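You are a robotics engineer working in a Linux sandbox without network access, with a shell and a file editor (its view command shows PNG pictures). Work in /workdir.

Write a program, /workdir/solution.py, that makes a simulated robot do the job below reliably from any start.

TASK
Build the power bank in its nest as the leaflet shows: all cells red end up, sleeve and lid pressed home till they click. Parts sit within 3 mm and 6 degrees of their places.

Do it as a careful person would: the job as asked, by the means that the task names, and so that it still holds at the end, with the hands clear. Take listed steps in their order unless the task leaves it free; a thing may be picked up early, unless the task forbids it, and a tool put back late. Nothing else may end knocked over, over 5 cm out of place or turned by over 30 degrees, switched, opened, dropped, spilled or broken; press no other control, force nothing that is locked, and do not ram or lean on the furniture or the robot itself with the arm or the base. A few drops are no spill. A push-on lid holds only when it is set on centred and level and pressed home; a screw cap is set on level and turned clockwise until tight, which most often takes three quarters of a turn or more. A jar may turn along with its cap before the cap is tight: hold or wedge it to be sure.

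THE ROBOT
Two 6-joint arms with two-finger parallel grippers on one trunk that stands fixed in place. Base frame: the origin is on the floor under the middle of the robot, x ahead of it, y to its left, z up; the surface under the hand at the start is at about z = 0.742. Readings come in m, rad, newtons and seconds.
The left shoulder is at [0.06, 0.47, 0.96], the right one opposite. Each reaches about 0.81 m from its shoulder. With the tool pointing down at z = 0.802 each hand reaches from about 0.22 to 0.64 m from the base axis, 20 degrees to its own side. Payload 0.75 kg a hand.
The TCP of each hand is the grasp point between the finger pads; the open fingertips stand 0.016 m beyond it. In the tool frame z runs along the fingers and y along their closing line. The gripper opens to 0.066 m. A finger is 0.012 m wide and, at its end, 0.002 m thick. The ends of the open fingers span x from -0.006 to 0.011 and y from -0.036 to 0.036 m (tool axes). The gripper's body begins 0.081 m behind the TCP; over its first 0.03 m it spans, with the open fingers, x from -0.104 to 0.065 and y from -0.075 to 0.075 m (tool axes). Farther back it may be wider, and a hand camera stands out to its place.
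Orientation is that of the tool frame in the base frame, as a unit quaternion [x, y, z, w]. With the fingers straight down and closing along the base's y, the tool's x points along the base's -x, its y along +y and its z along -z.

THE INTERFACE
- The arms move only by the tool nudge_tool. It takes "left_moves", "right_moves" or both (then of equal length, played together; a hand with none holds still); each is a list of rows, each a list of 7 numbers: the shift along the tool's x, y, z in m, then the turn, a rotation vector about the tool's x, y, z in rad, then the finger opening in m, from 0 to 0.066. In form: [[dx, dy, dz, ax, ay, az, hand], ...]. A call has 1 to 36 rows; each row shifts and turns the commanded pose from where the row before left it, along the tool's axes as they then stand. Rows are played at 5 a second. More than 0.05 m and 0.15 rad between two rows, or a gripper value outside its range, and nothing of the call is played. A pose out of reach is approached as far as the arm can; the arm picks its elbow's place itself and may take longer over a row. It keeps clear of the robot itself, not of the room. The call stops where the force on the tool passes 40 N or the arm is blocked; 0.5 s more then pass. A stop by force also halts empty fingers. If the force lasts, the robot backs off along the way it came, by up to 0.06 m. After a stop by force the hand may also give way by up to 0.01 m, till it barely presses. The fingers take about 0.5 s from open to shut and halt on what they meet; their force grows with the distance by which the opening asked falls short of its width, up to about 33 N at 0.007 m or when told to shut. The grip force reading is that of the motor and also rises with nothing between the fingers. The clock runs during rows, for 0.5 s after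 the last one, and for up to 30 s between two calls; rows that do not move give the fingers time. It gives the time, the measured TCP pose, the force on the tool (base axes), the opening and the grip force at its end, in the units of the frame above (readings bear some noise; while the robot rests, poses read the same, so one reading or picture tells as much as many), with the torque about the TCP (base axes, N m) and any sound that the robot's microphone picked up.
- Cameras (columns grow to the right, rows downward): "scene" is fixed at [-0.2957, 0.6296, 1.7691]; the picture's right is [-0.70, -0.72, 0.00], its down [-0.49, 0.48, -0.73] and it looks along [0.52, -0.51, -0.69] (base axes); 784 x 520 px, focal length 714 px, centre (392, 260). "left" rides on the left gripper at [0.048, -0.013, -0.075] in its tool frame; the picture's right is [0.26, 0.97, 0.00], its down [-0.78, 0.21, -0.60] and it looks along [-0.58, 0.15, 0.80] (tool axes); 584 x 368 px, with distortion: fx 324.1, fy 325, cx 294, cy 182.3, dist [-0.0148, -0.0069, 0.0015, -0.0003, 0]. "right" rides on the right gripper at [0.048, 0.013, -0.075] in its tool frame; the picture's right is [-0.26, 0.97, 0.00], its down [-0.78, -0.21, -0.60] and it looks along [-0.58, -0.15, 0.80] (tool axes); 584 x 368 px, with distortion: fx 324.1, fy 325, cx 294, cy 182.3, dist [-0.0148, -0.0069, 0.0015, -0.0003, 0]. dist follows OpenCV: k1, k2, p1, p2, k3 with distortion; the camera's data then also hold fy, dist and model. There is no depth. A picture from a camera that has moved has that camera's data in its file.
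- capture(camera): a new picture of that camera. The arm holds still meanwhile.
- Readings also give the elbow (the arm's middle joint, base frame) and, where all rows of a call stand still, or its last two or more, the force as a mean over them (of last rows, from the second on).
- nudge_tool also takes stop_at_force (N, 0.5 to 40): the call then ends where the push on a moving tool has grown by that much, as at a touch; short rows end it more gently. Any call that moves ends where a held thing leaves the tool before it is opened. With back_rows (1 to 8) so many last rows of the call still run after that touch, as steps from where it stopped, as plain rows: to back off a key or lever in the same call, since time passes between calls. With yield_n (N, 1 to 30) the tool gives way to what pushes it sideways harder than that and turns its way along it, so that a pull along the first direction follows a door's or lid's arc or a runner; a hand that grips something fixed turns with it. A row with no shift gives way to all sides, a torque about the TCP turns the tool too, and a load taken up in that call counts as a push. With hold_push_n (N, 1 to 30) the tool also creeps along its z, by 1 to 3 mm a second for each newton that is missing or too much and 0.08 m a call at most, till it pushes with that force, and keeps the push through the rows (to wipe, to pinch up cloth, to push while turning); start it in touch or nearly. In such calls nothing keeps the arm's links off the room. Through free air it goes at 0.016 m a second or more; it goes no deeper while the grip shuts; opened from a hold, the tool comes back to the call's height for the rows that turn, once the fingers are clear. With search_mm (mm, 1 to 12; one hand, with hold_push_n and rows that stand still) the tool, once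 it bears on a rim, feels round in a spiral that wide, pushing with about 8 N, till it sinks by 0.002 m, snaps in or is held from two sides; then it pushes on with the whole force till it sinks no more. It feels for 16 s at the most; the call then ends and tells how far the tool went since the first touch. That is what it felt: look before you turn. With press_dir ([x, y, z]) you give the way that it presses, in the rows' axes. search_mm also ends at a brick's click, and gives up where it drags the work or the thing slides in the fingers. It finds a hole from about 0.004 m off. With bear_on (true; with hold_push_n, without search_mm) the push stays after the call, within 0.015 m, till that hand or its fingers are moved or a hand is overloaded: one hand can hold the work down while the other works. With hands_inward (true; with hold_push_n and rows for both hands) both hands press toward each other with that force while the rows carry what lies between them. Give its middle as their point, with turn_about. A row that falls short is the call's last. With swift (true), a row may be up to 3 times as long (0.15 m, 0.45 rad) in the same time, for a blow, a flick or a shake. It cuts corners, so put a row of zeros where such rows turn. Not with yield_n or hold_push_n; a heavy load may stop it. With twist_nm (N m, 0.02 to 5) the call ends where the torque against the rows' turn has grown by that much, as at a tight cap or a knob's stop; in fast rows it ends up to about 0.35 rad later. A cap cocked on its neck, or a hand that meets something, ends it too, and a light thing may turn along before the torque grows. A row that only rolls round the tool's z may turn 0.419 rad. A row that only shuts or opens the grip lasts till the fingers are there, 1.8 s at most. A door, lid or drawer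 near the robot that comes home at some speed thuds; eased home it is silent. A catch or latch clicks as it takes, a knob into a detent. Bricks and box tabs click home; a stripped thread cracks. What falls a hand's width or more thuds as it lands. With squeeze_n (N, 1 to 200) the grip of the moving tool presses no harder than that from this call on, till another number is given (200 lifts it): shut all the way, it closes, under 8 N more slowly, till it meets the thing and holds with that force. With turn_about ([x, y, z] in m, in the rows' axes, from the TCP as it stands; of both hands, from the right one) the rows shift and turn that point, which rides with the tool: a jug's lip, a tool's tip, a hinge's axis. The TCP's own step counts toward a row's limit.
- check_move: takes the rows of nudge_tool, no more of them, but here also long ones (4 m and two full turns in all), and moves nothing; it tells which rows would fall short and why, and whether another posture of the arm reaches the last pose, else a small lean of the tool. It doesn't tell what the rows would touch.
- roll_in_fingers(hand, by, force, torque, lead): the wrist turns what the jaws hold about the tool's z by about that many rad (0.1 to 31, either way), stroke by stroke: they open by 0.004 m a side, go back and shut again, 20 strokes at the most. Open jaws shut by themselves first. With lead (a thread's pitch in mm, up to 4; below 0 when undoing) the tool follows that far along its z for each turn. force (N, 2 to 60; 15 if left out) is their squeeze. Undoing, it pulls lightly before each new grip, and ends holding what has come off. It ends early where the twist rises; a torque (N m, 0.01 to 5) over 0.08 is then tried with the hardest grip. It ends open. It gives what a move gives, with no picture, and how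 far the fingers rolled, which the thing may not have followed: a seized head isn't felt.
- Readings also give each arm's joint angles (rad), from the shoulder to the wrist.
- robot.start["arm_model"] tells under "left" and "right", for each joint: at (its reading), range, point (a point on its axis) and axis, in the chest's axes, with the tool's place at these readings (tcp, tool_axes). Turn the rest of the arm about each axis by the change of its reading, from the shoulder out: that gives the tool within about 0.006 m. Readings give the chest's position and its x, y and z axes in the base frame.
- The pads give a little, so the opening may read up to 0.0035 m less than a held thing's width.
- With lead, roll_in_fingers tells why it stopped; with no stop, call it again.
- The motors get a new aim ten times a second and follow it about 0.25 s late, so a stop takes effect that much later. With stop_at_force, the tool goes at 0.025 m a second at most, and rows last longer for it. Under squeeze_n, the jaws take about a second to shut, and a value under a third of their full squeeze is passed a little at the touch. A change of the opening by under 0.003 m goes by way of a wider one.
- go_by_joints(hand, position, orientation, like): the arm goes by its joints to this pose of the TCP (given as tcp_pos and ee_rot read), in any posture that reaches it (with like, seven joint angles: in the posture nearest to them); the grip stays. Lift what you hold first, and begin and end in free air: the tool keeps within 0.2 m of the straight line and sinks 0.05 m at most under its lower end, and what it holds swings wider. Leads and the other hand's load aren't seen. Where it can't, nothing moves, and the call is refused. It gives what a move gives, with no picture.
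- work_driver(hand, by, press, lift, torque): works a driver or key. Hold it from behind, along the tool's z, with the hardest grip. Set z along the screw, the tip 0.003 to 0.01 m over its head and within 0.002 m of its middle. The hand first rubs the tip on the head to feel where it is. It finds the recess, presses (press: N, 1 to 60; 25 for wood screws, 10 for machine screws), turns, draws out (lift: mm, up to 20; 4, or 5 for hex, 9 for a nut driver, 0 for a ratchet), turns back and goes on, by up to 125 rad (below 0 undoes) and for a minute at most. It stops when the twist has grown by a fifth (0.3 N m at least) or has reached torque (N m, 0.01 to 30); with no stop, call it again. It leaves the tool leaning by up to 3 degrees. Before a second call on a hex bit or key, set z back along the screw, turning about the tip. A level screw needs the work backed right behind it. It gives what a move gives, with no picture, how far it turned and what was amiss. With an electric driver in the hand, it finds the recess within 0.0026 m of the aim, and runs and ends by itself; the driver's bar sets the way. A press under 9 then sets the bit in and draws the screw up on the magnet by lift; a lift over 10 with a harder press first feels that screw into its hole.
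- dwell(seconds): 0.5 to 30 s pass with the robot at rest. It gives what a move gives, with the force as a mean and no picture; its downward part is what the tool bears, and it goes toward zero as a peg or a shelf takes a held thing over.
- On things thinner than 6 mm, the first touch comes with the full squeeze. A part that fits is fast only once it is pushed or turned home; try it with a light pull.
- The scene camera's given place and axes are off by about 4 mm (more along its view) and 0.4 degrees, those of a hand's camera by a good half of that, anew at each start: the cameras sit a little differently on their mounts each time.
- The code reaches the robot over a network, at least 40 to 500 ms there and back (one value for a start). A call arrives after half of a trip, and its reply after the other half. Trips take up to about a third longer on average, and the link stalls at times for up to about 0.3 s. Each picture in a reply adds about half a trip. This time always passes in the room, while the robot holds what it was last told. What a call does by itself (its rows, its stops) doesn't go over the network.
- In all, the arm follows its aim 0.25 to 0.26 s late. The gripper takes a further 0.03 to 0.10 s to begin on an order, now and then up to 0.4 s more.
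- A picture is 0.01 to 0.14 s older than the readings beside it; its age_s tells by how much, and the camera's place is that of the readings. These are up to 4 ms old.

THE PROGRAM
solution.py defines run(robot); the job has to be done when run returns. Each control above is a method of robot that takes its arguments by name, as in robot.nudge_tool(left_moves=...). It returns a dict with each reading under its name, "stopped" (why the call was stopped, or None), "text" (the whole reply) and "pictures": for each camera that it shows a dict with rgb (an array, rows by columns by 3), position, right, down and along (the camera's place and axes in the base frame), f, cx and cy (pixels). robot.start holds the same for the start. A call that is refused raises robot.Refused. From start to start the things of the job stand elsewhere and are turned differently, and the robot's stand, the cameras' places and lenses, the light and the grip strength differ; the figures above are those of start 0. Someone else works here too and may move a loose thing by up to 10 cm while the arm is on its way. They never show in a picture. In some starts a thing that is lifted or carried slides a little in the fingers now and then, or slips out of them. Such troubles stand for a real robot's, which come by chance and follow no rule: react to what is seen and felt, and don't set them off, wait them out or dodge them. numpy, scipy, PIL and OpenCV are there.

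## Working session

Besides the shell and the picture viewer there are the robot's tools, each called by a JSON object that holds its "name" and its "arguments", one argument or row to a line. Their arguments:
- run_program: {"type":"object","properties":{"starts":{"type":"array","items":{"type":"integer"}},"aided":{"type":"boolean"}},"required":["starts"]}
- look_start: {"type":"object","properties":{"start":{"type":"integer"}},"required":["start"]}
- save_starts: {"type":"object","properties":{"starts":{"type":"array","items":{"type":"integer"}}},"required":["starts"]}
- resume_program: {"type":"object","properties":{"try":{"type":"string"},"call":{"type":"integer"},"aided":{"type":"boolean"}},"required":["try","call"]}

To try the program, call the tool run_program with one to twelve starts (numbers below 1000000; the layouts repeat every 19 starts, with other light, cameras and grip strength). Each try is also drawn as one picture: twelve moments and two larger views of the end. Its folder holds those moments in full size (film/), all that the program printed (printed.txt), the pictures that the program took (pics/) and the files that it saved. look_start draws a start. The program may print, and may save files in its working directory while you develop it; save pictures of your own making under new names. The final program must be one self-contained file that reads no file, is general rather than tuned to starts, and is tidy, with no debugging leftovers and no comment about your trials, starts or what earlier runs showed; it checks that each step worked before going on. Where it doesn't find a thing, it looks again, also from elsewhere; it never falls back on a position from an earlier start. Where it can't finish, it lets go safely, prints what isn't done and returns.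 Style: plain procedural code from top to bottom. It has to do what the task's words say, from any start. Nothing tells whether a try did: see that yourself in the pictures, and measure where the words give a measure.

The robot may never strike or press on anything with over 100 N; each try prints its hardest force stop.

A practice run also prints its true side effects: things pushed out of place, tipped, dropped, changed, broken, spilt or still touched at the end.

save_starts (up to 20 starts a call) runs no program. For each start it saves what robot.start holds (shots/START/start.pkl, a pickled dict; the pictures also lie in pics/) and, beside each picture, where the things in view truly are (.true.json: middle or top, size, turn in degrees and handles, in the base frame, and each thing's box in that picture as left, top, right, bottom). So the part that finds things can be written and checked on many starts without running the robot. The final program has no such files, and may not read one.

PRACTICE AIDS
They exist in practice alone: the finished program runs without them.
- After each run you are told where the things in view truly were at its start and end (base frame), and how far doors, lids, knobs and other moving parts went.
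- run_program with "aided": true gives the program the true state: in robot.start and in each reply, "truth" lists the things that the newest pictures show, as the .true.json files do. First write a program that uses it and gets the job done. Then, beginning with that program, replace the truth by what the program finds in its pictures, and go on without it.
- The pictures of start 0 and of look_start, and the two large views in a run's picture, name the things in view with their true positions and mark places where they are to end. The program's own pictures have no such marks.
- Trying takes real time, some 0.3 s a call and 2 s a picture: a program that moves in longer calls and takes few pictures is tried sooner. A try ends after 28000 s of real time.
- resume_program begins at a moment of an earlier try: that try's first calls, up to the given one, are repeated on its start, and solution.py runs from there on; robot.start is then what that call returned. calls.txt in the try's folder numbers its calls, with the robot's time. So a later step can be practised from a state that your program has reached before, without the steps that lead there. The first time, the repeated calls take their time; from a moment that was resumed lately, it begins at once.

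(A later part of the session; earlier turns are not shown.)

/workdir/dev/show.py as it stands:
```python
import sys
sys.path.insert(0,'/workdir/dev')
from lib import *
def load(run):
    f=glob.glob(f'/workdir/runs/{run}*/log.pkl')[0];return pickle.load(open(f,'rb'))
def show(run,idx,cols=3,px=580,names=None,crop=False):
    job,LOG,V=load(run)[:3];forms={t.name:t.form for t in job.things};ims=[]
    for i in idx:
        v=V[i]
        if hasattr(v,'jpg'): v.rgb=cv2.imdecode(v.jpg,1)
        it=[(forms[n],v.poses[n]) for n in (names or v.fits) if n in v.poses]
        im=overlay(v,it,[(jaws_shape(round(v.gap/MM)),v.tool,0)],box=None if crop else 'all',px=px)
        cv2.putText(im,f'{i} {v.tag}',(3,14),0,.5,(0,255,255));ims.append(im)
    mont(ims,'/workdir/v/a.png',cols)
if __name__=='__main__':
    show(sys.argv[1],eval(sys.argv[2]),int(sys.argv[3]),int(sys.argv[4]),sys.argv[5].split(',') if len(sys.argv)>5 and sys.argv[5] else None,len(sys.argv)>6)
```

{"name": "run_program", "arguments": {
  "starts": [0,1,3,5,7,8]
}}

```text
start 0: the program ran to its end; ended at 1139 s after 571 calls; force stops 0; side effects: none; picture: runs/029_start0/film.png
truly, at the start (base frame, m): bottom cap middle [0.288, -0.068, 0.749], turned 90.0 degrees; green contact board middle [0.411, -0.188, 0.756], turned -93.0 degrees; cell cage middle [0.322, 0.296, 0.782], turned 54.0 degrees; cell middle [0.483, 0.282, 0.772], turned -49.0 degrees; cell middle [0.415, 0.305, 0.779], turned -50.0 degrees; cell middle [0.415, 0.265, 0.779], turned -10.0 degrees; cell middle [0.415, 0.225, 0.779], turned 30.0 degrees; cell middle [0.299, 0.186, 0.774], turned -163.0 degrees; cell middle [0.315, 0.067, 0.774], turned 27.0 degrees; blue contact board middle [0.405, -0.287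, 0.759], turned -93.0 degrees; red control board middle [0.4, -0.387, 0.76], turned -93.0 degrees; power button middle [0.339, 0.019, 0.748], turned 69.0 degrees; sleeve middle [0.298, -0.441, 0.781], turned -167.0 degrees; port lid middle [0.239, 0.064, 0.749], turned -74.0 degrees; leaflet middle [0.57, -0.005, 0.873], turned -91.0 degrees; cell stand middle [0.415, 0.245, 0.753], turned -90.0 degrees
truly, at the end (base frame, m): bottom cap middle [0.4, 0.001, 0.755], turned -90.0 degrees; cell cage middle [0.401, 0.001, 0.797], turned -90.0 degrees; cell middle [0.39, 0.001, 0.791], turned 127.0 degrees; cell middle [0.411, 0.023, 0.791], turned -40.0 degrees; cell middle [0.39, 0.023, 0.791], turned 10.0 degrees; cell middle [0.39, -0.022, 0.791], turned 9.0 degrees; blue contact board middle [0.402, 0.002, 0.827], turned 90.0 degrees; red control board middle [0.441, -0.167, 0.756], turned -116.0 degrees; power button middle [0.339, 0.019, 0.748], turned 69.0 degrees; sleeve middle [0.298, -0.441, 0.781], turned -167.0 degrees; port lid middle [0.239, 0.064, 0.749], turned -74.0 degrees; board rest middle [0.405, -0.287, 0.748], turned -93.0 degrees; charger middle [0.243, -0.675, 0.753], turned -90.0 degrees; cable box middle [0.34, -0.675, 0.749], turned -92.0 degrees; cell stand middle [0.413, 0.246, 0.753], turned -89.0 degrees
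Setback: the right arm did not get there (stopped in row 13 (right hand): the held thing left the tool; the commanded pose is now the measured one).
Setback: no way is found to take the red to its place.
Setback: no way is found to take the red to its place.
Setback: no way is found to take the red to its place.
Setback: no way is found to take the red to its place.
Setback: no way is found to take the red to its place.
Setback: no way is found to take the red to its place.
Setback: no way is found to take the red to its place.
Setback: no way is found to take the red to its place.
Setback: no way is found to take the red to its place.
Setback: no way is found to take the red to its place.
Setback: no way is found to take the red to its place.
Setback: no way is found to take the red to its place.
Setback: no way is found to take the red to its place.
Setback: no way is found to take the red to its place.
Setback: no way is found to take the red to its place.
Setback: no way is found to take the red to its place.
Setback: no way is found to take the red to its place.
Setback: no way is found to take the red to its place.
Setback: no way is found to take the red to its place.
Setback: no way is found to take the red to its place.
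Setback: no way is found to take the red to its place.
Setback: no way is found to take the red to its place.
Setback: no way is found to take the red to its place.
Not done: red, button, sleeve, lid.
cap green cage c4 c5 c2 c3 c1 c6 blue red | calls 571 views 131 cpu 148

start 1: the program ran to its end; ended at 928 s after 713 calls; force stops 0; side effects: none; picture: runs/029_start1/film.png
truly, at the start (base frame, m): bottom cap middle [0.261, 0.011, 0.749], turned 180.0 degrees; green contact board middle [0.414, -0.25, 0.756], turned -92.0 degrees; cell cage middle [0.312, 0.334, 0.782], turned -61.0 degrees; cell middle [0.264, 0.267, 0.774], turned -21.0 degrees; cell middle [0.484, 0.142, 0.772], turned 141.0 degrees; cell middle [0.323, 0.164, 0.774], turned -68.0 degrees; cell middle [0.34, 0.118, 0.774], turned 87.0 degrees; cell middle [0.275, 0.073, 0.774], turned 78.0 degrees; cell middle [0.272, -0.057, 0.774], turned -4.0 degrees; blue contact board middle [0.411, -0.35, 0.759], turned -92.0 degrees; red control board middle [0.408, -0.45, 0.76], turned -92.0 degrees; sleeve middle [0.301, -0.356, 0.781], turned -163.0 degrees; port lid middle [0.278, -0.115, 0.749], turned 175.0 degrees; leaflet middle [0.572, -0.155, 0.873], turned -90.0 degrees; board rest middle [0.411, -0.35, 0.748], turned -92.0 degrees; cell stand middle [0.415, 0.145, 0.753], turned -90.0 degrees
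truly, at the end (base frame, m): bottom cap middle [0.401, -0.099, 0.755], turned 90.0 degrees; cell cage middle [0.4, -0.099, 0.797], turned 90.0 degrees; cell middle [0.411, -0.121, 0.791], turned -175.0 degrees; cell middle [0.389, -0.121, 0.791], turned -173.0 degrees; blue contact board middle [0.4, -0.099, 0.827], turned 90.0 degrees; red control board middle [0.4, -0.098, 0.836], turned -90.0 degrees; power button middle [0.389, -0.098, 0.84], turned -51.0 degrees; sleeve middle [0.401, -0.099, 0.795], turned 90.0 degrees; port lid middle [0.401, -0.099, 0.837], turned -90.0 degrees; board rest middle [0.411, -0.35, 0.748], turned -92.0 degrees; charger middle [0.243, -0.775, 0.753], turned -90.0 degrees; cell stand middle [0.415, 0.145, 0.753], turned -90.0 degrees; cable box middle [0.34, -0.775, 0.749], turned -92.0 degrees; boxed phone middle [0.12, -0.775, 0.75], turned -88.0 degrees
The power bank is built; sleeve and lid have clicked.
cap green cage c5 c2 c4 c3 c1 c6 blue red button sleeve lid | calls 713 views 127 cpu 89

start 3: the program ran to its end; ended at 783 s after 343 calls; force stops 0; side effects: none; picture: runs/029_start3/film.png
truly, at the start (base frame, m): bottom cap middle [0.389, 0.126, 0.749], turned -121.0 degrees; green contact board middle [0.514, -0.225, 0.756], turned -94.0 degrees; cell cage middle [0.385, 0.392, 0.782], turned -170.0 degrees; cell middle [0.603, 0.346, 0.749], turned -93.0 degrees; cell middle [0.447, 0.31, 0.774], turned -27.0 degrees; cell middle [0.611, 0.234, 0.749], turned 93.0 degrees; cell middle [0.519, 0.161, 0.779], turned 30.0 degrees; cell middle [0.543, 0.017, 0.756], turned -103.0 degrees; cell middle [0.503, -0.039, 0.781], turned 166.0 degrees; blue contact board middle [0.508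, -0.325, 0.759], turned -94.0 degrees; power button middle [0.435, -0.264, 0.748], turned -80.0 degrees; sleeve middle [0.38, -0.367, 0.781], turned -52.0 degrees; port lid middle [0.375, -0.034, 0.749], turned -89.0 degrees; cell stand middle [0.519, 0.181, 0.753], turned -90.0 degrees; board rest middle [0.508, -0.325, 0.748], turned -94.0 degrees; leaflet middle [0.668, -0.026, 0.873], turned -91.0 degrees
truly, at the end (base frame, m): green contact board middle [0.514, -0.225, 0.756], turned -94.0 degrees; cell cage middle [0.385, 0.392, 0.782], turned -170.0 degrees; cell middle [0.389, 0.273, 0.774], turned -80.0 degrees; cell middle [0.447, 0.31, 0.774], turned -27.0 degrees; cell middle [0.611, 0.234, 0.749], turned 93.0 degrees; cell middle [0.519, 0.161, 0.779], turned 30.0 degrees; cell middle [0.428, 0.216, 0.751], turned -31.0 degrees; cell middle [0.533, -0.06, 0.757], turned -106.0 degrees; blue contact board middle [0.508, -0.325, 0.759], turned -94.0 degrees; red control board middle [0.502, -0.425, 0.76], turned -94.0 degrees; power button middle [0.435, -0.264, 0.748], turned -80.0 degrees; sleeve middle [0.38, -0.367, 0.781], turned -52.0 degrees; board rest middle [0.508, -0.325, 0.748], turned -94.0 degrees; charger middle [0.343, -0.725, 0.753], turned -90.0 degrees; boxed phone middle [0.22, -0.725, 0.75], turned -88.0 degrees; cable box middle [0.44, -0.725, 0.749], turned -92.0 degrees
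Setback: the cell does not show in the fingers.
Setback: the cell is not where it was.
Setback: the cell is not where it was.
Setback: the cell is not where it was.
Setback: the cell is not where it was.
Setback: the cell is not where it was.
Setback: the cell is not where it was.
Setback: the cell is not where it was.
Setback: the cell is not where it was.
Setback: the cell is not where it was.
Setback: the cell is not where it was.
Setback: the cell is not where it was.
Setback: the cell is not where it was.
Setback: the cell is not where it was.
Setback: the cell is not where it was.
Setback: the cell is not where it was.
Setback: the cell is not where it was.
Setback: the cell is not where it was.
Setback: the cell is not where it was.
Setback: the cell is not where it was.
Setback: the cell is not where it was.
Not done: cap, green, cage, cell, cell, cell, cell, cell, cell, blue, red, button, sleeve, lid.
c6~ c1~ c1~ c1~ c1~ c1~ c1~ c1~ c1~ c1~ c1~ c1~ c1~ c1~ c1~ c1~ c1~ c1~ c1~ c1~ c1~ c1~ c1~ c2~ | calls 343 views 108 cpu 161

start 5: the program ran to its end; ended at 1334 s after 780 calls; force stops 0; side effects: none; picture: runs/029_start5/film.png
truly, at the start (base frame, m): bottom cap middle [0.307, 0.161, 0.749], turned 101.0 degrees; green contact board middle [0.361, -0.242, 0.756], turned -83.0 degrees; cell cage middle [0.245, 0.004, 0.782], turned -58.0 degrees; cell middle [0.296, 0.282, 0.774], turned 153.0 degrees; cell middle [0.302, 0.233, 0.774], turned -81.0 degrees; cell middle [0.509, 0.237, 0.772], turned 37.0 degrees; cell middle [0.415, 0.175, 0.779], turned 30.0 degrees; cell middle [0.319, 0.023, 0.774], turned -34.0 degrees; cell middle [0.305, -0.097, 0.774], turned 46.0 degrees; blue contact board middle [0.374, -0.342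, 0.759], turned -83.0 degrees; red control board middle [0.388, -0.441, 0.76], turned -83.0 degrees; power button middle [0.298, -0.162, 0.748], turned 20.0 degrees; sleeve middle [0.57, -0.382, 0.779], turned 116.0 degrees; port lid middle [0.259, -0.426, 0.749], turned 12.0 degrees; cell stand middle [0.415, 0.195, 0.753], turned -90.0 degrees; leaflet middle [0.574, -0.05, 0.873], turned -90.0 degrees
truly, at the end (base frame, m): bottom cap middle [0.4, -0.049, 0.755], turned -90.0 degrees; red control board middle [0.4, -0.049, 0.836], turned -91.0 degrees; power button middle [0.388, -0.048, 0.84], turned -74.0 degrees; sleeve middle [0.4, -0.049, 0.795], turned -90.0 degrees; port lid middle [0.435, -0.217, 0.769], turned 57.0 degrees; board rest middle [0.374, -0.342, 0.748], turned -83.0 degrees; charger middle [0.243, -0.725, 0.753], turned -90.0 degrees; cable box middle [0.34, -0.725, 0.749], turned -92.0 degrees; cell stand middle [0.414, 0.195, 0.753], turned -90.0 degrees; divider stand middle [0.265, 0.805, 0.753], turned -90.0 degrees
Setback: the left arm did not get there (stopped in row 6 (left hand): the held thing left the tool; the commanded pose is now the measured one).
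Setback: the right arm did not get there (stopped in row 18 (right hand): the held thing left the tool; the commanded pose is now the measured one).
Setback: no way is found to take the lid to its place.
Setback: no way is found to take the lid to its place.
Setback: no way is found to take the lid to its place.
Setback: no way is found to take the lid to its place.
Setback: no way is found to take the lid to its place.
Setback: no way is found to take the lid to its place.
Setback: no way is found to take the lid to its place.
Setback: no way is found to take the lid to its place.
Setback: no way is found to take the lid to its place.
Setback: no way is found to take the lid to its place.
Setback: no way is found to take the lid to its place.
Setback: no way is found to take the lid to its place.
Setback: no way is found to take the lid to its place.
Setback: no way is found to take the lid to its place.
Setback: no way is found to take the lid to its place.
Setback: no way is found to take the lid to its place.
Setback: no way is found to take the lid to its place.
Setback: no way is found to take the lid to its place.
Setback: no way is found to take the lid to its place.
Setback: no way is found to take the lid to its place.
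Setback: no way is found to take the lid to its place.
Setback: no way is found to take the lid to its place.
Setback: no way is found to take the lid to its place.
Not done: lid.
cap green cage c6 c5 c3 c2 c3 c1 c4 blue red button sleeve lid | calls 780 views 151 cpu 152

start 7: the program ran to its end; ended at 1171 s after 1009 calls; force stops 0; side effects: none; picture: runs/029_start7/film.png
truly, at the start (base frame, m): bottom cap middle [0.319, -0.03, 0.749], turned 151.0 degrees; green contact board middle [0.465, -0.17, 0.756], turned -90.0 degrees; cell cage middle [0.395, 0.305, 0.782], turned 103.0 degrees; cell middle [0.449, 0.414, 0.774], turned 38.0 degrees; cell middle [0.554, 0.339, 0.749], turned 87.0 degrees; cell middle [0.359, 0.229, 0.774], turned -162.0 degrees; cell middle [0.468, 0.2, 0.779], turned 32.0 degrees; cell middle [0.355, 0.106, 0.774], turned 59.0 degrees; cell middle [0.399, 0.079, 0.774], turned -38.0 degrees; blue contact board middle [0.465, -0.27, 0.759], turned -90.0 degrees; red control board middle [0.465, -0.37, 0.76], turned -90.0 degrees; power button middle [0.374, -0.233, 0.748], turned 152.0 degrees; sleeve middle [0.341, -0.374, 0.781], turned -165.0 degrees; port lid middle [0.361, -0.16, 0.749], turned 107.0 degrees; board rest middle [0.465, -0.27, 0.748], turned -90.0 degrees; cell stand middle [0.467, 0.22, 0.753], turned -88.0 degrees
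truly, at the end (base frame, m): bottom cap middle [0.45, 0.0, 0.755], turned 89.0 degrees; green contact board middle [0.45, 0.0, 0.757], turned -91.0 degrees; cell cage middle [0.45, 0.0, 0.797], turned -91.0 degrees; cell middle [0.461, 0.022, 0.791], turned 168.0 degrees; cell middle [0.439, 0.022, 0.791], turned 33.0 degrees; cell middle [0.46, -0.022, 0.791], turned 56.0 degrees; cell middle [0.461, 0.0, 0.791], turned -102.0 degrees; cell middle [0.439, 0.0, 0.791], turned -169.0 degrees; cell middle [0.439, -0.022, 0.791], turned -74.0 degrees; sleeve middle [0.45, 0.0, 0.795], turned 89.0 degrees; port lid middle [0.45, 0.0, 0.837], turned -92.0 degrees; charger middle [0.293, -0.675, 0.753], turned -90.0 degrees; cable box middle [0.39, -0.675, 0.749], turned -92.0 degrees; board rest middle [0.465, -0.27, 0.748], turned -90.0 degrees; cell stand middle [0.466, 0.221, 0.753], turned -88.0 degrees
Setback: the cell does not go into its place.
Setback: the cell does not go into its place.
The power bank is built; sleeve and lid have clicked.
c1~ c1~ cap green cage c1 c4 c5 c2 c6 c6 c6~ c6 c3 blue red button sleeve lid | calls 1009 views 158 cpu 103

start 8: the program ran to its end; ended at 415 s after 201 calls; force stops 0; side effects: none; picture: runs/029_start8/film.png
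truly, at the start (base frame, m): bottom cap middle [0.367, 0.374, 0.749], turned -179.0 degrees; green contact board middle [0.444, -0.153, 0.756], turned -94.0 degrees; cell cage middle [0.341, 0.153, 0.782], turned 174.0 degrees; cell middle [0.608, 0.377, 0.772], turned -46.0 degrees; cell middle [0.345, 0.312, 0.774], turned 64.0 degrees; cell middle [0.397, 0.29, 0.774], turned -68.0 degrees; cell middle [0.461, 0.21, 0.779], turned 31.0 degrees; cell middle [0.498, 0.077, 0.774], turned -96.0 degrees; cell middle [0.306, 0.038, 0.774], turned 36.0 degrees; blue contact board middle [0.438, -0.253, 0.759], turned -94.0 degrees; red control board middle [0.432, -0.352, 0.76], turned -94.0 degrees; sleeve middle [0.334, -0.148, 0.781], turned 58.0 degrees; port lid middle [0.369, 0.027, 0.749], turned 84.0 degrees; cell stand middle [0.46, 0.23, 0.753], turned -89.0 degrees; leaflet middle [0.627, -0.005, 0.873], turned -90.0 degrees; board rest middle [0.438, -0.253, 0.748], turned -94.0 degrees
truly, at the end (base frame, m): bottom cap middle [0.44, 0.001, 0.757], turned -93.0 degrees; green contact board middle [0.44, 0.001, 0.76], turned -92.0 degrees; cell cage middle [0.341, 0.153, 0.782], turned 174.0 degrees; cell middle [0.608, 0.377, 0.772], turned -46.0 degrees; cell middle [0.345, 0.312, 0.774], turned 64.0 degrees; cell middle [0.397, 0.29, 0.774], turned -68.0 degrees; cell middle [0.461, 0.21, 0.779], turned 31.0 degrees; cell middle [0.498, 0.077, 0.774], turned -96.0 degrees; cell middle [0.306, 0.038, 0.774], turned 36.0 degrees; blue contact board middle [0.438, -0.253, 0.759], turned -94.0 degrees; red control board middle [0.432, -0.352, 0.76], turned -94.0 degrees; power button middle [0.515, -0.301, 0.748], turned 126.0 degrees; sleeve middle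 [0.334, -0.148, 0.781], turned 58.0 degrees; port lid middle [0.369, 0.027, 0.749], turned 84.0 degrees; charger middle [0.293, -0.675, 0.753], turned -90.0 degrees; cable box middle [0.39, -0.675, 0.749], turned -92.0 degrees
Setback: the green does not sit in its place.
Setback: the green is not in the fingers.
Setback: the fingers do not get round the green.
Setback: the green is not in the fingers.
Setback: no way is found to take the green to its place.
Setback: no way is found to take the green to its place.
Setback: no way is found to take the green to its place.
Setback: no way is found to take the green to its place.
Setback: no way is found to take the green to its place.
Setback: no way is found to take the green to its place.
Setback: no way is found to take the green to its place.
Setback: no way is found to take the green to its place.
Setback: no way is found to take the green to its place.
Setback: no way is found to take the green to its place.
Setback: no way is found to take the green to its place.
Setback: no way is found to take the green to its place.
Setback: no way is found to take the green to its place.
Setback: no way is found to take the green to its place.
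Setback: no way is found to take the green to its place.
Setback: no way is found to take the green to its place.
Setback: no way is found to take the green to its place.
Setback: no way is found to take the green to its place.
Setback: no way is found to take the green to its place.
Setback: no way is found to take the green to its place.
Not done: green, cage, cell, cell, cell, cell, cell, cell, blue, red, button, sleeve, lid.
cap green green green green | calls 201 views 43 cpu 346
```

```bash
cd /workdir; grep -n "STOP" -B12 -A14 runs/029_start0/dbg.txt | cut -c1-230 | head -60; echo; grep -n "STOP" -B6 -A12 runs/029_start5/dbg.txt | cut -c1-230 | head -70
```

```text
403-[472]        2.9 -0.5 -8.8 p -2.0 s 0.0 F -4.7 -4.5 -6.1
404-[473]        3.2 -0.5 -7.4 p -3.4 s 0.0 F -6.0 -5.3 -12.4
405-[474]        -1.5 -0.3 -7.5 p -3.2 s 3.7 F -6.9 -5.1 -12.3
406-[475]        -1.3 -0.2 -4.8 p -2.2 s 2.5 F -7.1 -5.1 -6.2
407-[476]        -2.4 0.1 -3.1 p -1.4 s 0.0 F -5.2 -6.7 1.2
408-[477]        -1.5 0.2 -2.4 p -2.1 s 0.0 F -4.0 -10.0 3.3
409-[478]        -1.0 0.2 -2.2 p -2.3 s 2.5 F -3.5 -11.8 5.7
410-[479]        -1.5 0.3 -1.3 p -0.6 s 0.0 F -2.5 -6.6 5.2
411-[483]   look95r: red 0.77/0.9/1.9
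412-[483]   held 0.9 -0.1 -0.2 0.1 0.3 -0.1 gap 0.0428
413-[483]   way red held seat  right cost 2.6 final True tilt 12 camup True tip 0.9 0.1 -1.9 lift 0 to 397.0 -0.2 832.7 t 0.2
414-[484]    heard thud
415:[484]    STOP stopped in row 13 (right hand): the held thing left the tool; the commanded pose is now the measured one | t: 865.4 left_tcp_pos: [0.2756, 0.4499, 1.0115] left_ee_rot: [0.05, 0.996, -0.003, 0.07] left_wrist_force
416-[484] !! Setback: the right arm did not get there (stopped in row 13 (right hand): the held thing left the tool; the commanded pose is now the measured one).
417-[484]   LOSE red at 424.5 -151.8 887.7 yaw -91 tilt 2
418-[486]   face 290.0 -90.0 747.0 None right
419-[487]   look96r: nest 0.95/0.3/0.1 sleeve? 0.80/0.1/0.2
420-[488]   face 200.0 -360.0 747.0 None right
421-[489]   look97r: sleeve 0.84/1.0/0.2
422-[491]   face 220.0 320.0 747.0 None left
423-[492]   look98l: nest 0.84/0.7/0.0 lid 0.90/1.0/0.1 button 0.83/1.0/0.0
424-[493]   face 200.0 430.0 747.0 None left
425-[494]   look99l: 
426-[496]   face 200.0 -270.0 747.0 None right
427-[497]   look100r: nest 0.85/0.7/0.0 lid 0.91/1.0/0.3 button 0.80/1.0/0.1
428-[498]   face 290.0 -440.0 747.0 None right
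429-[499]   look101r: sleeve 0.92/1.0/0.5

256-[287]   look53l: stand 0.91/0.4/0.3 cell 2 0.85/0.3/0.0 cell 3 0.88/1.0/0.7
257-[287]        -1.8 -1.0 -27.5 p 0.7 s 7.3 F -2.4 -5.1 3.9
258-[288]        -0.4 -0.7 -18.4 p -1.0 s 8.0 F -0.9 -8.8 1.8
259-[289]        -0.0 -0.0 -10.3 p -1.0 s 5.1 F -2.6 -7.7 0.6
260-[290]        -0.2 0.3 -5.6 p -0.4 s 2.8 F -3.5 -7.2 2.6
261-[291]        0.3 0.3 -2.7 p -0.5 s 2.5 F -2.7 -5.8 0.3
262:[294]    STOP stopped in row 6 (left hand): the held thing left the tool; the commanded pose is now the measured one | t: 464.5 left_tcp_pos: [0.3026, 0.2388, 0.8552] left_ee_rot: [0.7, 0.691, 0.098, -0.149] left_wrist_force: 
263-[294] !! Setback: the left arm did not get there (stopped in row 6 (left hand): the held thing left the tool; the commanded pose is now the measured one).
264-[294]   LOSE cell 3 at 311.3 230.9 819.3 yaw 10 tilt 0
265-[297]   face 360.0 -250.0 747.0 None right
266-[298]   look54r: nest 0.83/0.6/0.1 stand 0.99/0.3/0.5 blue 0.90/0.6/0.1 sleeve 0.97/0.4/0.1 cell 1 0.84/0.3/1.5 cell 4 1.00/0.5/0.1 button 0.74/0.2/0.4
267-[300]   face 320.0 230.0 747.0 None left
268-[301]   look55l: stand 0.99/0.7/0.4 cell 2 0.67/1.0/1.2 cell 4 0.78/1.0/0.2
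269-[301]   FOUND cell 3 at 312.5 229.7 771.1 yaw 0 tilt 0
270-[302]   face 312.5 229.7 771.1 cell 3 left
271-[303]   look56l: stand? 0.99/0.1/0.1 cell 2 0.77/1.0/0.5 cell 3 0.89/1.0/3.5
272-[303]   way cell 1  seat  left cost 4.8 final True tilt 20 camup True tip 1.2 0.7 52.2 lift 10 to 393.1 -32.7 759.5 t 0.4
273-[303]   way cell 2  seat  left cost 4.7 final True tilt 20 camup True tip -1.4 0.0 52.2 lift 10 to 393.1 -32.7 759.5 t 0.4
274-[303]   way cell 3  seat  left cost 4.7 final True tilt 20 camup True tip 0.4 1.3 52.2 lift 10 to 393.1 -32.7 759.5 t 0.4
--
600-[688]        -0.5 0.7 -5.6 p -1.3 s 2.8 F 15.4 -10.4 8.1
601-[689]        0.4 0.6 -3.0 p -1.1 s 2.5 F 16.5 -9.7 7.4
602-[690]        0.3 0.2 -0.6 p -1.0 s 1.1 F 15.9 -8.4 6.0
603-[694]   look118r: lid 0.60/0.8/0.5
604-[694]   held -0.3 0.0 -0.7 0.2 -0.5 0.2 gap 0.0533
605-[694]   way lid held seat  right cost 2.1 final True tilt 16 camup True tip -0.5 -0.0 6.3 lift 0 to 404.0 -54.0 831.4 t 0.1
606:[695]    STOP stopped in row 18 (right hand): the held thing left the tool; the commanded pose is now the measured one | t: 1065.9 left_tcp_pos: [0.2758, 0.4497, 1.0084] left_ee_rot: [0.049, 0.996, -0.002, 0.071] left_wrist_fo
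607-[695] !! Setback: the right arm did not get there (stopped in row 18 (right hand): the held thing left the tool; the commanded pose is now the measured one).
608-[695]   LOSE lid at 408.0 -76.4 883.4 yaw -87 tilt 2
609-[698]   face 460.0 260.0 747.0 None left
610-[699]   look119l: stand 1.00/0.6/0.5
611-[701]   face 200.0 -240.0 747.0 None right
612-[702]   look120r: nest 0.83/0.6/0.1 stand 0.98/0.6/0.3
613-[703]   face 210.0 -440.0 747.0 None right
614-[704]   look121r: nest? 1.00/0.1/0.0
615-[706]   face 200.0 210.0 747.0 None left
616-[707]   look122l: nest 0.83/0.7/0.0 stand 0.99/0.4/0.2
617-[708]   face 450.0 90.0 747.0 None left
618-[709]   look123l: nest 0.94/0.3/0.0 stand 1.00/0.3/0.1
```

View /workdir/runs/029_start0/film.png

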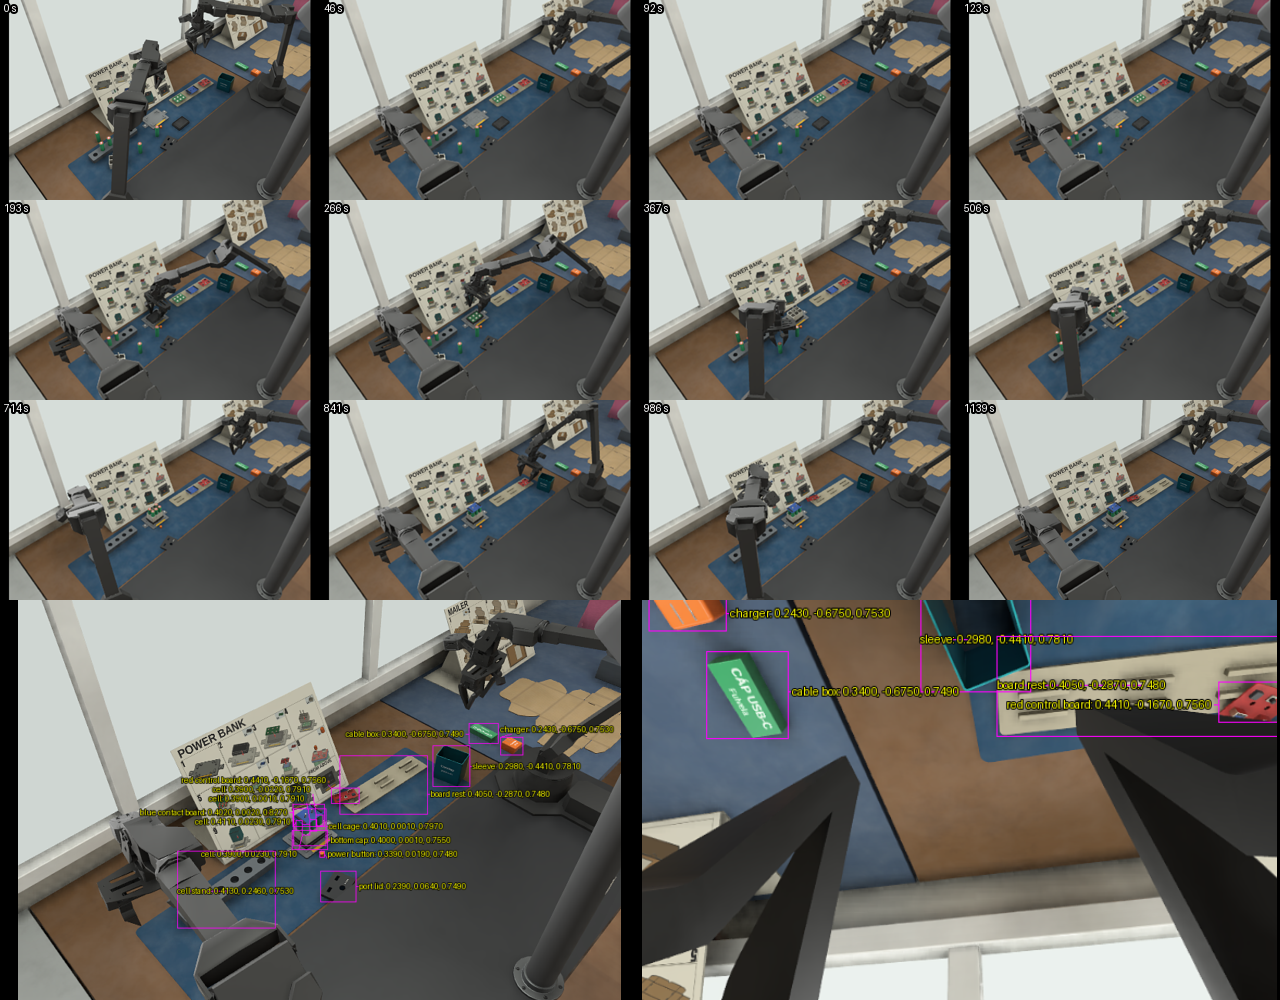

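```bash
cd /workdir && grep -n "look" runs/029_start5/dbg.txt | tail -32 | cut -c1-100 | head -12; python dev/show.py 029_start5 "range(119,151)" 6 300; cp v/a.png v/b.png;  python dev/show.py 029_start0 "range(96,126)" 6 300
```

```text
610:[699]   look119l: stand 1.00/0.6/0.5
612:[702]   look120r: nest 0.83/0.6/0.1 stand 0.98/0.6/0.3
614:[704]   look121r: nest? 1.00/0.1/0.0
616:[707]   look122l: nest 0.83/0.7/0.0 stand 0.99/0.4/0.2
618:[709]   look123l: nest 0.94/0.3/0.0 stand 1.00/0.3/0.1
620:[711]   look124l: nest 0.86/0.7/0.0 stand 0.99/0.8/0.0
622:[714]   look125r: 
624:[716]   look126r: nest 0.90/0.5/0.0 stand? 1.00/0.1/0.0
626:[719]   look127l: stand 1.00/0.4/0.0
628:[722]   look128r: nest 0.82/0.7/0.0 stand 0.99/0.6/0.0
630:[725]   look129l: stand 1.00/0.6/0.0
632:[728]   look130r: 
```

View /workdir/runs/029_start5/film.png

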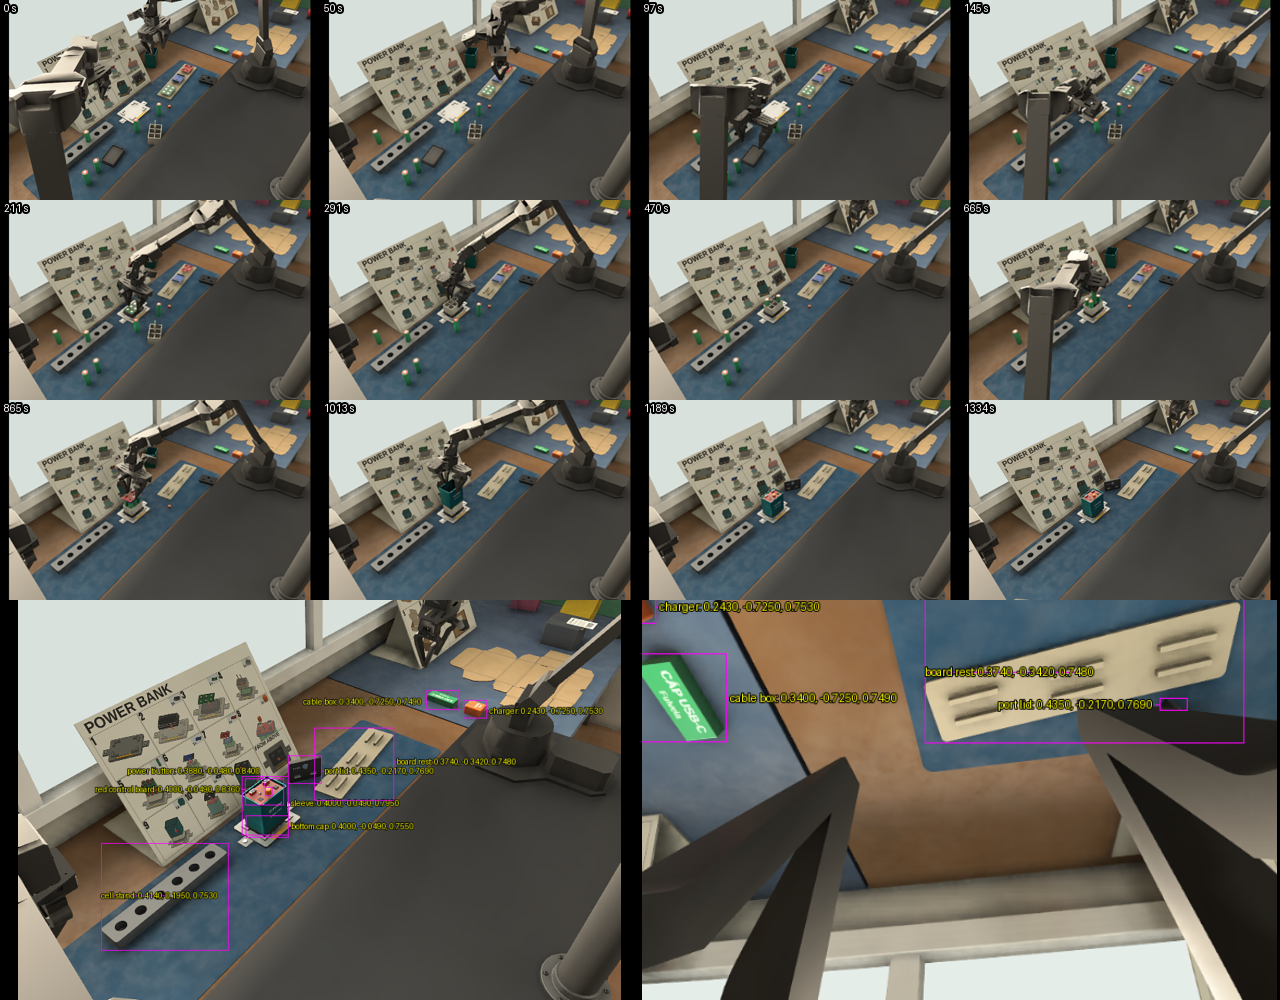

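```bash
cd /workdir && grep -v "^\[[0-9]*\]        " runs/029_start3/dbg.txt | sed -n '25,95p' | cut -c1-200
```

```text
[28]   look10r: nest 0.95/0.4/0.8 green 0.91/1.0/0.8 blue 0.82/1.0/0.8 red 0.84/1.0/1.2 cell 3 0.55/0.5/9.3 cell 6 0.88/0.4/1.0
[30]   look11r: nest 0.84/1.0/1.2 stand 0.99/0.8/1.1 green 0.83/1.0/1.5 blue 0.75/1.0/1.5 red 0.77/0.6/1.8 cap 0.64/0.3/1.0 cell 3? 0.44/1.0/1.0 cell 4? 0.92/0.1/1.1 cell 6 0.82/1.0/1.2
[32]   face 394.0 390.4 781.8 cage left
[33]   look12l: nest 0.79/0.9/0.2 stand 0.98/0.9/0.5 cage 0.95/1.0/0.7 lid 0.88/1.0/0.3 cap 0.76/1.0/0.4 cell 4 0.69/0.8/0.4 cell 5 0.81/1.0/0.8 cell 6 0.95/0.4/0.2
[35]   face 383.9 -371.0 781.6 sleeve right
[36]   look13r: nest 0.84/0.9/0.4 stand 0.99/0.2/0.3 lid 0.89/1.0/0.5 green 0.91/1.0/0.4 blue 0.95/0.3/0.5 red 0.88/1.0/0.6 sleeve 0.91/1.0/0.6 cap 0.73/1.0/0.2 cell 3? 0.37/0.3/0.8 cell 6 0.75/1.0/0.
[38]   face 575.3 20.0 739.6 cell 3 left
[39]   look14l: nest 0.85/0.6/0.3 stand? 0.99/0.1/0.6 cell 3? 0.23/0.7/0.4
[39]   FOUND cell 2 at 550.4 14.0 756.2 yaw 175 tilt 83
[40]   face 550.4 14.0 756.2 cell 2 left
[41]   look15l: nest 0.94/0.4/0.6 stand 0.99/0.4/0.6 cell 2 0.76/1.0/2.5 cell 3? 0.37/0.2/0.7 cell 4 0.72/0.3/1.0 cell 6 0.92/0.6/0.5
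[42]   face 576.1 19.3 739.4 cell 3 left
[43]   look16l: nest 0.89/0.5/0.1 stand? 0.99/0.1/0.1 green 0.80/0.3/0.3 blue 0.69/0.5/0.2 red? 0.28/0.3/0.1 cell 2 0.79/0.9/0.6 cell 3? 0.20/0.3/0.1 cell 6 0.63/0.5/0.1
[44]   face 576.1 19.4 739.3 cell 3 left
[45]   look17l: nest 0.88/0.3/1.3 stand 0.98/0.2/1.4 cell 2 0.78/1.0/1.6 cell 3 0.55/0.3/3.0 cell 6 0.99/0.3/1.2
[45]   LOSE cell 3 at 574.5 19.3 741.7 yaw -177 tilt 96
[46]   face 560.0 80.0 747.0 None left
[47]   look18l: nest 0.84/0.5/0.2 stand 1.00/0.4/0.2 lid 0.97/0.3/0.2 green 0.90/1.0/0.2 blue 0.65/1.0/0.2 red? 0.58/1.0/0.2 cell 2 0.72/1.0/0.2 cell 4 0.77/0.6/0.2 cell 6 0.76/1.0/0.2
[49]   face 550.0 -340.0 747.0 None right
[50]   look19r: green 0.90/0.4/0.4 blue 0.81/1.0/0.4 red 0.93/0.3/0.5
[51]   face 560.0 -20.0 747.0 None right
[52]   look20r: nest 0.96/0.4/0.2 stand 1.00/0.2/0.2 cap 0.70/0.5/0.1 cell 2 0.67/1.0/0.4 cell 6 0.86/1.0/0.2
[54]   face 615.7 224.2 753.6 None left
[55]   look21l: nest? 1.00/0.1/0.2 stand 0.99/0.2/0.3 green 0.87/0.2/0.2 blue 0.81/0.3/0.2 red 0.76/0.3/0.2 cell 2 0.83/0.6/0.3
[55]   FOUND cell 3 at 618.8 231.5 749.5 yaw -177 tilt 90
[56]   face 618.8 231.5 749.5 cell 3 left
[57]   look22l: stand 1.00/0.2/0.1 cell 3 0.89/1.0/0.2 cell 4 0.88/0.5/0.1
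[59]   face 370.0 -370.0 747.0 None right
[60]   look23r: green 0.98/0.6/0.1 blue? 0.97/0.1/0.1 red 0.79/1.0/0.2 sleeve 0.94/1.0/0.1 button 0.68/0.8/0.1
[62]   face 611.2 343.5 749.4 None left
[63]   look24l: cell 3 0.74/0.5/0.1
[63]   FOUND cell 1 at 612.2 343.6 748.6 yaw 176 tilt 92
[64]   face 612.2 343.6 748.6 cell 1 left
[65]   look25l: nest 0.86/0.2/0.2 stand? 1.00/0.1/0.2 green 0.74/0.5/0.2 blue 0.80/0.4/0.2 red? 0.43/0.4/0.3 cell 1 0.84/1.0/1.0 cell 2 0.77/0.6/0.2 cell 3 0.60/1.0/0.3
[65]   way cell 1  aside  left cost 14.9 final False tilt 20 camup True tip 3.8 0.0 57.4 lift 0 to 438.1 256.3 751.1 t 0.9
[65]   way cell 2  aside  left cost 17.1 final False tilt 20 camup True tip -3.6 1.0 49.4 lift 0 to 438.1 256.3 751.1 t 0.9
[65]   way cell 3  aside  left cost 18.5 final False tilt 30 camup True tip 3.5 0.0 40.0 lift 0 to 442.5 240.0 751.1 t 1.1
[65]   way cell 6  aside  right cost 1.9 final True tilt 20 camup True tip 1.2 0.7 52.2 lift 0 to 390.0 -200.0 742.0 t 0.1
[65] == cell 6 at 510.1 -41.8 780.2 yaw 7 tilt 0 right final True t 157
[68]   look26r: nest 0.86/0.9/0.3 stand? 1.00/0.1/0.3 lid 0.96/0.8/0.4 cap 0.70/0.7/0.1 cell 2 0.86/0.4/0.4 cell 6 0.85/1.0/0.5
[71]   look27r: nest 0.84/0.8/0.0 stand? 1.00/0.1/0.0 lid 0.93/0.8/0.0 cap 0.79/0.4/0.0 cell 2 0.85/0.4/0.1 cell 6 0.87/1.0/0.3
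[81]   look28r: cell 6? 0.21/0.4/0.0
[82]   look29r: cell 6? 0.27/0.1/0.0
[82] !! Setback: the cell does not show in the fingers.
[82]   LOSE cell 6 at 508.6 -43.1 825.0 yaw 7 tilt 1
[83]    STOP stopped in row 1 (right hand): the held thing left the tool; the commanded pose is now the measured one | t: 189.3 left_tcp_pos: [0.2755, 0.4477, 1.0097] left_ee_rot: [0.053, 0.996, -0.00
[86]   face 430.0 390.0 747.0 None left
[87]   look30l: nest 0.80/0.7/0.3 stand 0.96/0.2/0.2 cage 0.95/1.0/0.2 lid 0.83/1.0/0.6 cap 0.73/1.0/0.2 cell 1 0.81/1.0/0.3 cell 2 0.68/0.2/3.6 cell 3 0.62/0.4/0.3 cell 5 0.86/1.0/0.7
[88]   face 460.0 30.0 747.0 None left
[89]   look31l: nest 0.80/1.0/0.1 stand 1.00/0.3/0.1 lid 0.89/0.9/0.3 green 0.86/1.0/0.3 blue? 0.58/1.0/0.1 red? 0.50/1.0/0.1 sleeve? 0.49/1.0/0.1 cap? 0.55/0.1/0.1 cell 2 0.87/1.0/3.0 button 0.85/1.0
[91]   face 540.4 -63.9 756.2 None right
[92]   look32r: nest 0.89/0.6/0.0 stand? 1.00/0.1/0.0 cell 1 0.87/0.4/0.2 cell 2 0.68/0.8/0.5 cell 3 0.61/0.4/0.1
[93]   face 540.8 -61.9 754.8 None right
[94]   look33r: nest 0.89/0.6/0.3 stand? 1.00/0.1/0.4 green 0.97/0.4/0.7 cell 2 0.74/0.7/0.6
[95]   face 200.0 -210.0 747.0 None right
[96]   look34r: nest 0.78/1.0/0.1 stand? 0.99/0.1/0.1 lid 0.95/0.8/0.2 green 0.87/1.0/0.1 blue 0.84/0.8/0.1 cell 2 0.63/0.9/0.1 button 0.73/1.0/0.1
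[97]   face 538.9 -62.5 757.1 None right
[98]   look35r: nest 0.73/0.7/0.1 stand 0.98/0.8/0.1 cage? 0.50/1.0/0.1 lid 0.99/0.3/0.3 cap? 0.74/0.1/0.1 cell 1 0.84/0.7/0.2 cell 2 0.64/1.0/0.2 cell 3 0.57/0.3/0.2 cell 4 0.75/0.8/0.3 cell 5 0.76/1
[98]   FOUND cell 6 at 539.2 -63.5 757.4 yaw -15 tilt 90
[100]   face 539.2 -63.5 757.4 cell 6 left
[101]   look36l: nest 0.92/0.6/0.6 green 0.93/1.0/0.7 blue 0.64/1.0/0.7 red? 0.58/1.0/0.8 cell 2 0.79/0.3/0.7 cell 6 0.81/1.0/2.2
[101]   way cell 1  aside  left cost 15.0 final False tilt 20 camup True tip 3.8 0.0 57.4 lift 0 to 438.1 256.3 751.1 t 0.7
[101]   way cell 2  aside  left cost 17.1 final False tilt 20 camup True tip -3.6 1.0 49.4 lift 0 to 438.1 256.3 751.1 t 0.7
[101]   way cell 3  aside  left cost 18.3 final False tilt 30 camup True tip 3.5 0.0 40.0 lift 0 to 442.5 240.0 751.1 t 1.0
[101]   way cell 6  aside  right cost 17.2 final False tilt 20 camup True tip -3.6 -1.0 57.4 lift 0 to 438.1 -196.2 751.1 t 0.8
[101] == cell 1 at 610.6 345.1 749.2 yaw 1 tilt 90 left final False t 246
[103]   look37l: stand? 0.98/0.1/0.1 cell 1 0.69/1.0/1.4 cell 3 0.68/0.7/0.1
[103] !! Setback: the cell is not where it was.
[104]   face 610.7 345.6 747.8 cell 1 left
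[105]   look38l: nest 0.87/0.4/3.0 stand 0.96/0.7/3.3 lid 0.78/0.2/2.6 green? 0.54/1.0/3.1 blue 0.64/1.0/3.1 red? 0.26/0.9/3.2 sleeve? 0.40/1.0/2.7 cell 1 0.71/1.0/5.5 cell 2 0.81/0.7/3.2 cell 3 0.71/
[105]   way cell 1  aside  left cost 16.4 final False tilt 10 camup True tip 3.9 0.0 38.7 lift 0 to 438.1 256.3 751.1 t 0.9
```

```bash
cd /workdir && awk '/== green/{c++} c==1' runs/029_start8/dbg.txt | cut -c1-170 | head -70
```

```text
[93] == green at 449.2 -157.1 755.9 yaw 86 tilt 1 right final True t 162
[96]   look23r: green 0.97/1.0/0.4 blue 0.96/1.0/0.3 sleeve 0.67/0.2/0.5 button 0.90/0.4/0.4
[99]   look24r: green 0.97/1.0/0.1 blue 0.94/0.6/0.0 sleeve? 0.45/0.1/0.0
[99]        0.3 1.3 -15.9 p -0.1 s 7.9 F 5.7 -3.7 -2.2
[100]        0.8 0.7 -9.0 p 0.9 s 4.5 F 3.9 0.8 -5.7
[101]        2.0 1.4 -1.8 p -1.8 s 0.0 F 4.1 -2.6 -9.8
[102]        2.7 1.1 0.0 p -3.6 s 0.0 F 3.1 -3.2 -16.0
[103]        1.2 -0.0 0.6 p -4.2 s -0.0 F 2.1 -3.7 -17.9
[107]   look25r: green 0.91/0.9/0.9
[107]   held -1.0 -0.0 0.0 -0.7 -0.3 0.0 gap 0.0444
[107]   way green held seat  right cost 4.5 final True tilt 20 camup True tip 1.0 -0.0 0.6 lift 13 to 455.8 -3.6 756.3 t 0.1
[109]   look26r: green 0.89/0.9/0.2 nest 0.94/0.2/0.4 cap? 0.79/0.1/0.4
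[112]   look27r: green 0.92/0.9/0.1 nest 0.91/0.3/0.1 cap 0.80/0.2/0.1
[112]        1.3 0.9 -19.4 p -2.0 s 2.5 F -3.7 -4.9 -8.3
[113]        2.5 2.5 -13.7 p -5.1 s -0.0 F -3.1 -5.9 -16.0
[114]        1.2 1.4 -12.7 p -6.1 s -0.0 F -2.4 -5.8 -20.3
[116]   look28r: green 0.92/0.9/0.0 nest 0.86/0.4/0.1 cap 0.74/0.2/0.2
[116]        0.8 0.5 -13.4 p -5.3 s 0.0 F -3.4 -4.3 -20.5
[118]   look29r: green 0.92/0.9/0.0 nest 0.85/0.4/0.1 cap 0.73/0.2/0.1
[118]   at -0.3 -0.3 12.9 0.5 1.2 0.3 lift 0.013000000000000001 p -6.0
[124]   look30r: nest 0.92/0.7/0.1 cap 0.66/0.9/0.5 green 0.96/1.0/3.5
[124]   sits False 0.2 -2.2 2.1 -4.3 0.3 1.1
[126]   face 455.8 -6.0 760.3 green left
[127]   look31l: nest 0.91/0.7/0.1 cap 0.56/0.9/0.2 green 0.97/1.0/0.7
[127]   sits False 0.2 -2.4 1.2 -4.5 0.5 1.0
[129]   face 455.8 -6.3 759.6 green right
[130]   look32r: nest 0.92/0.7/0.1 cap 0.54/0.9/0.3 green 0.97/0.9/0.5
[130]   sits False -0.1 -1.8 1.7 -3.6 0.6 1.1
[131]   face 455.6 -5.9 759.8 green right
[131] !! Setback: the green does not sit in its place.
[133]   face 455.6 -5.9 759.0 green left
[134]   look33l: nest 0.94/0.8/0.2 stand 1.00/0.2/0.5 green 0.96/0.9/0.6 cell 5 0.84/0.8/0.1
[134]   way green  seat  right cost 7.9 final True tilt 23 camup True tip 0.0 0.0 0.5 lift 13 to 455.7 -4.3 756.6 t 2.0
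```

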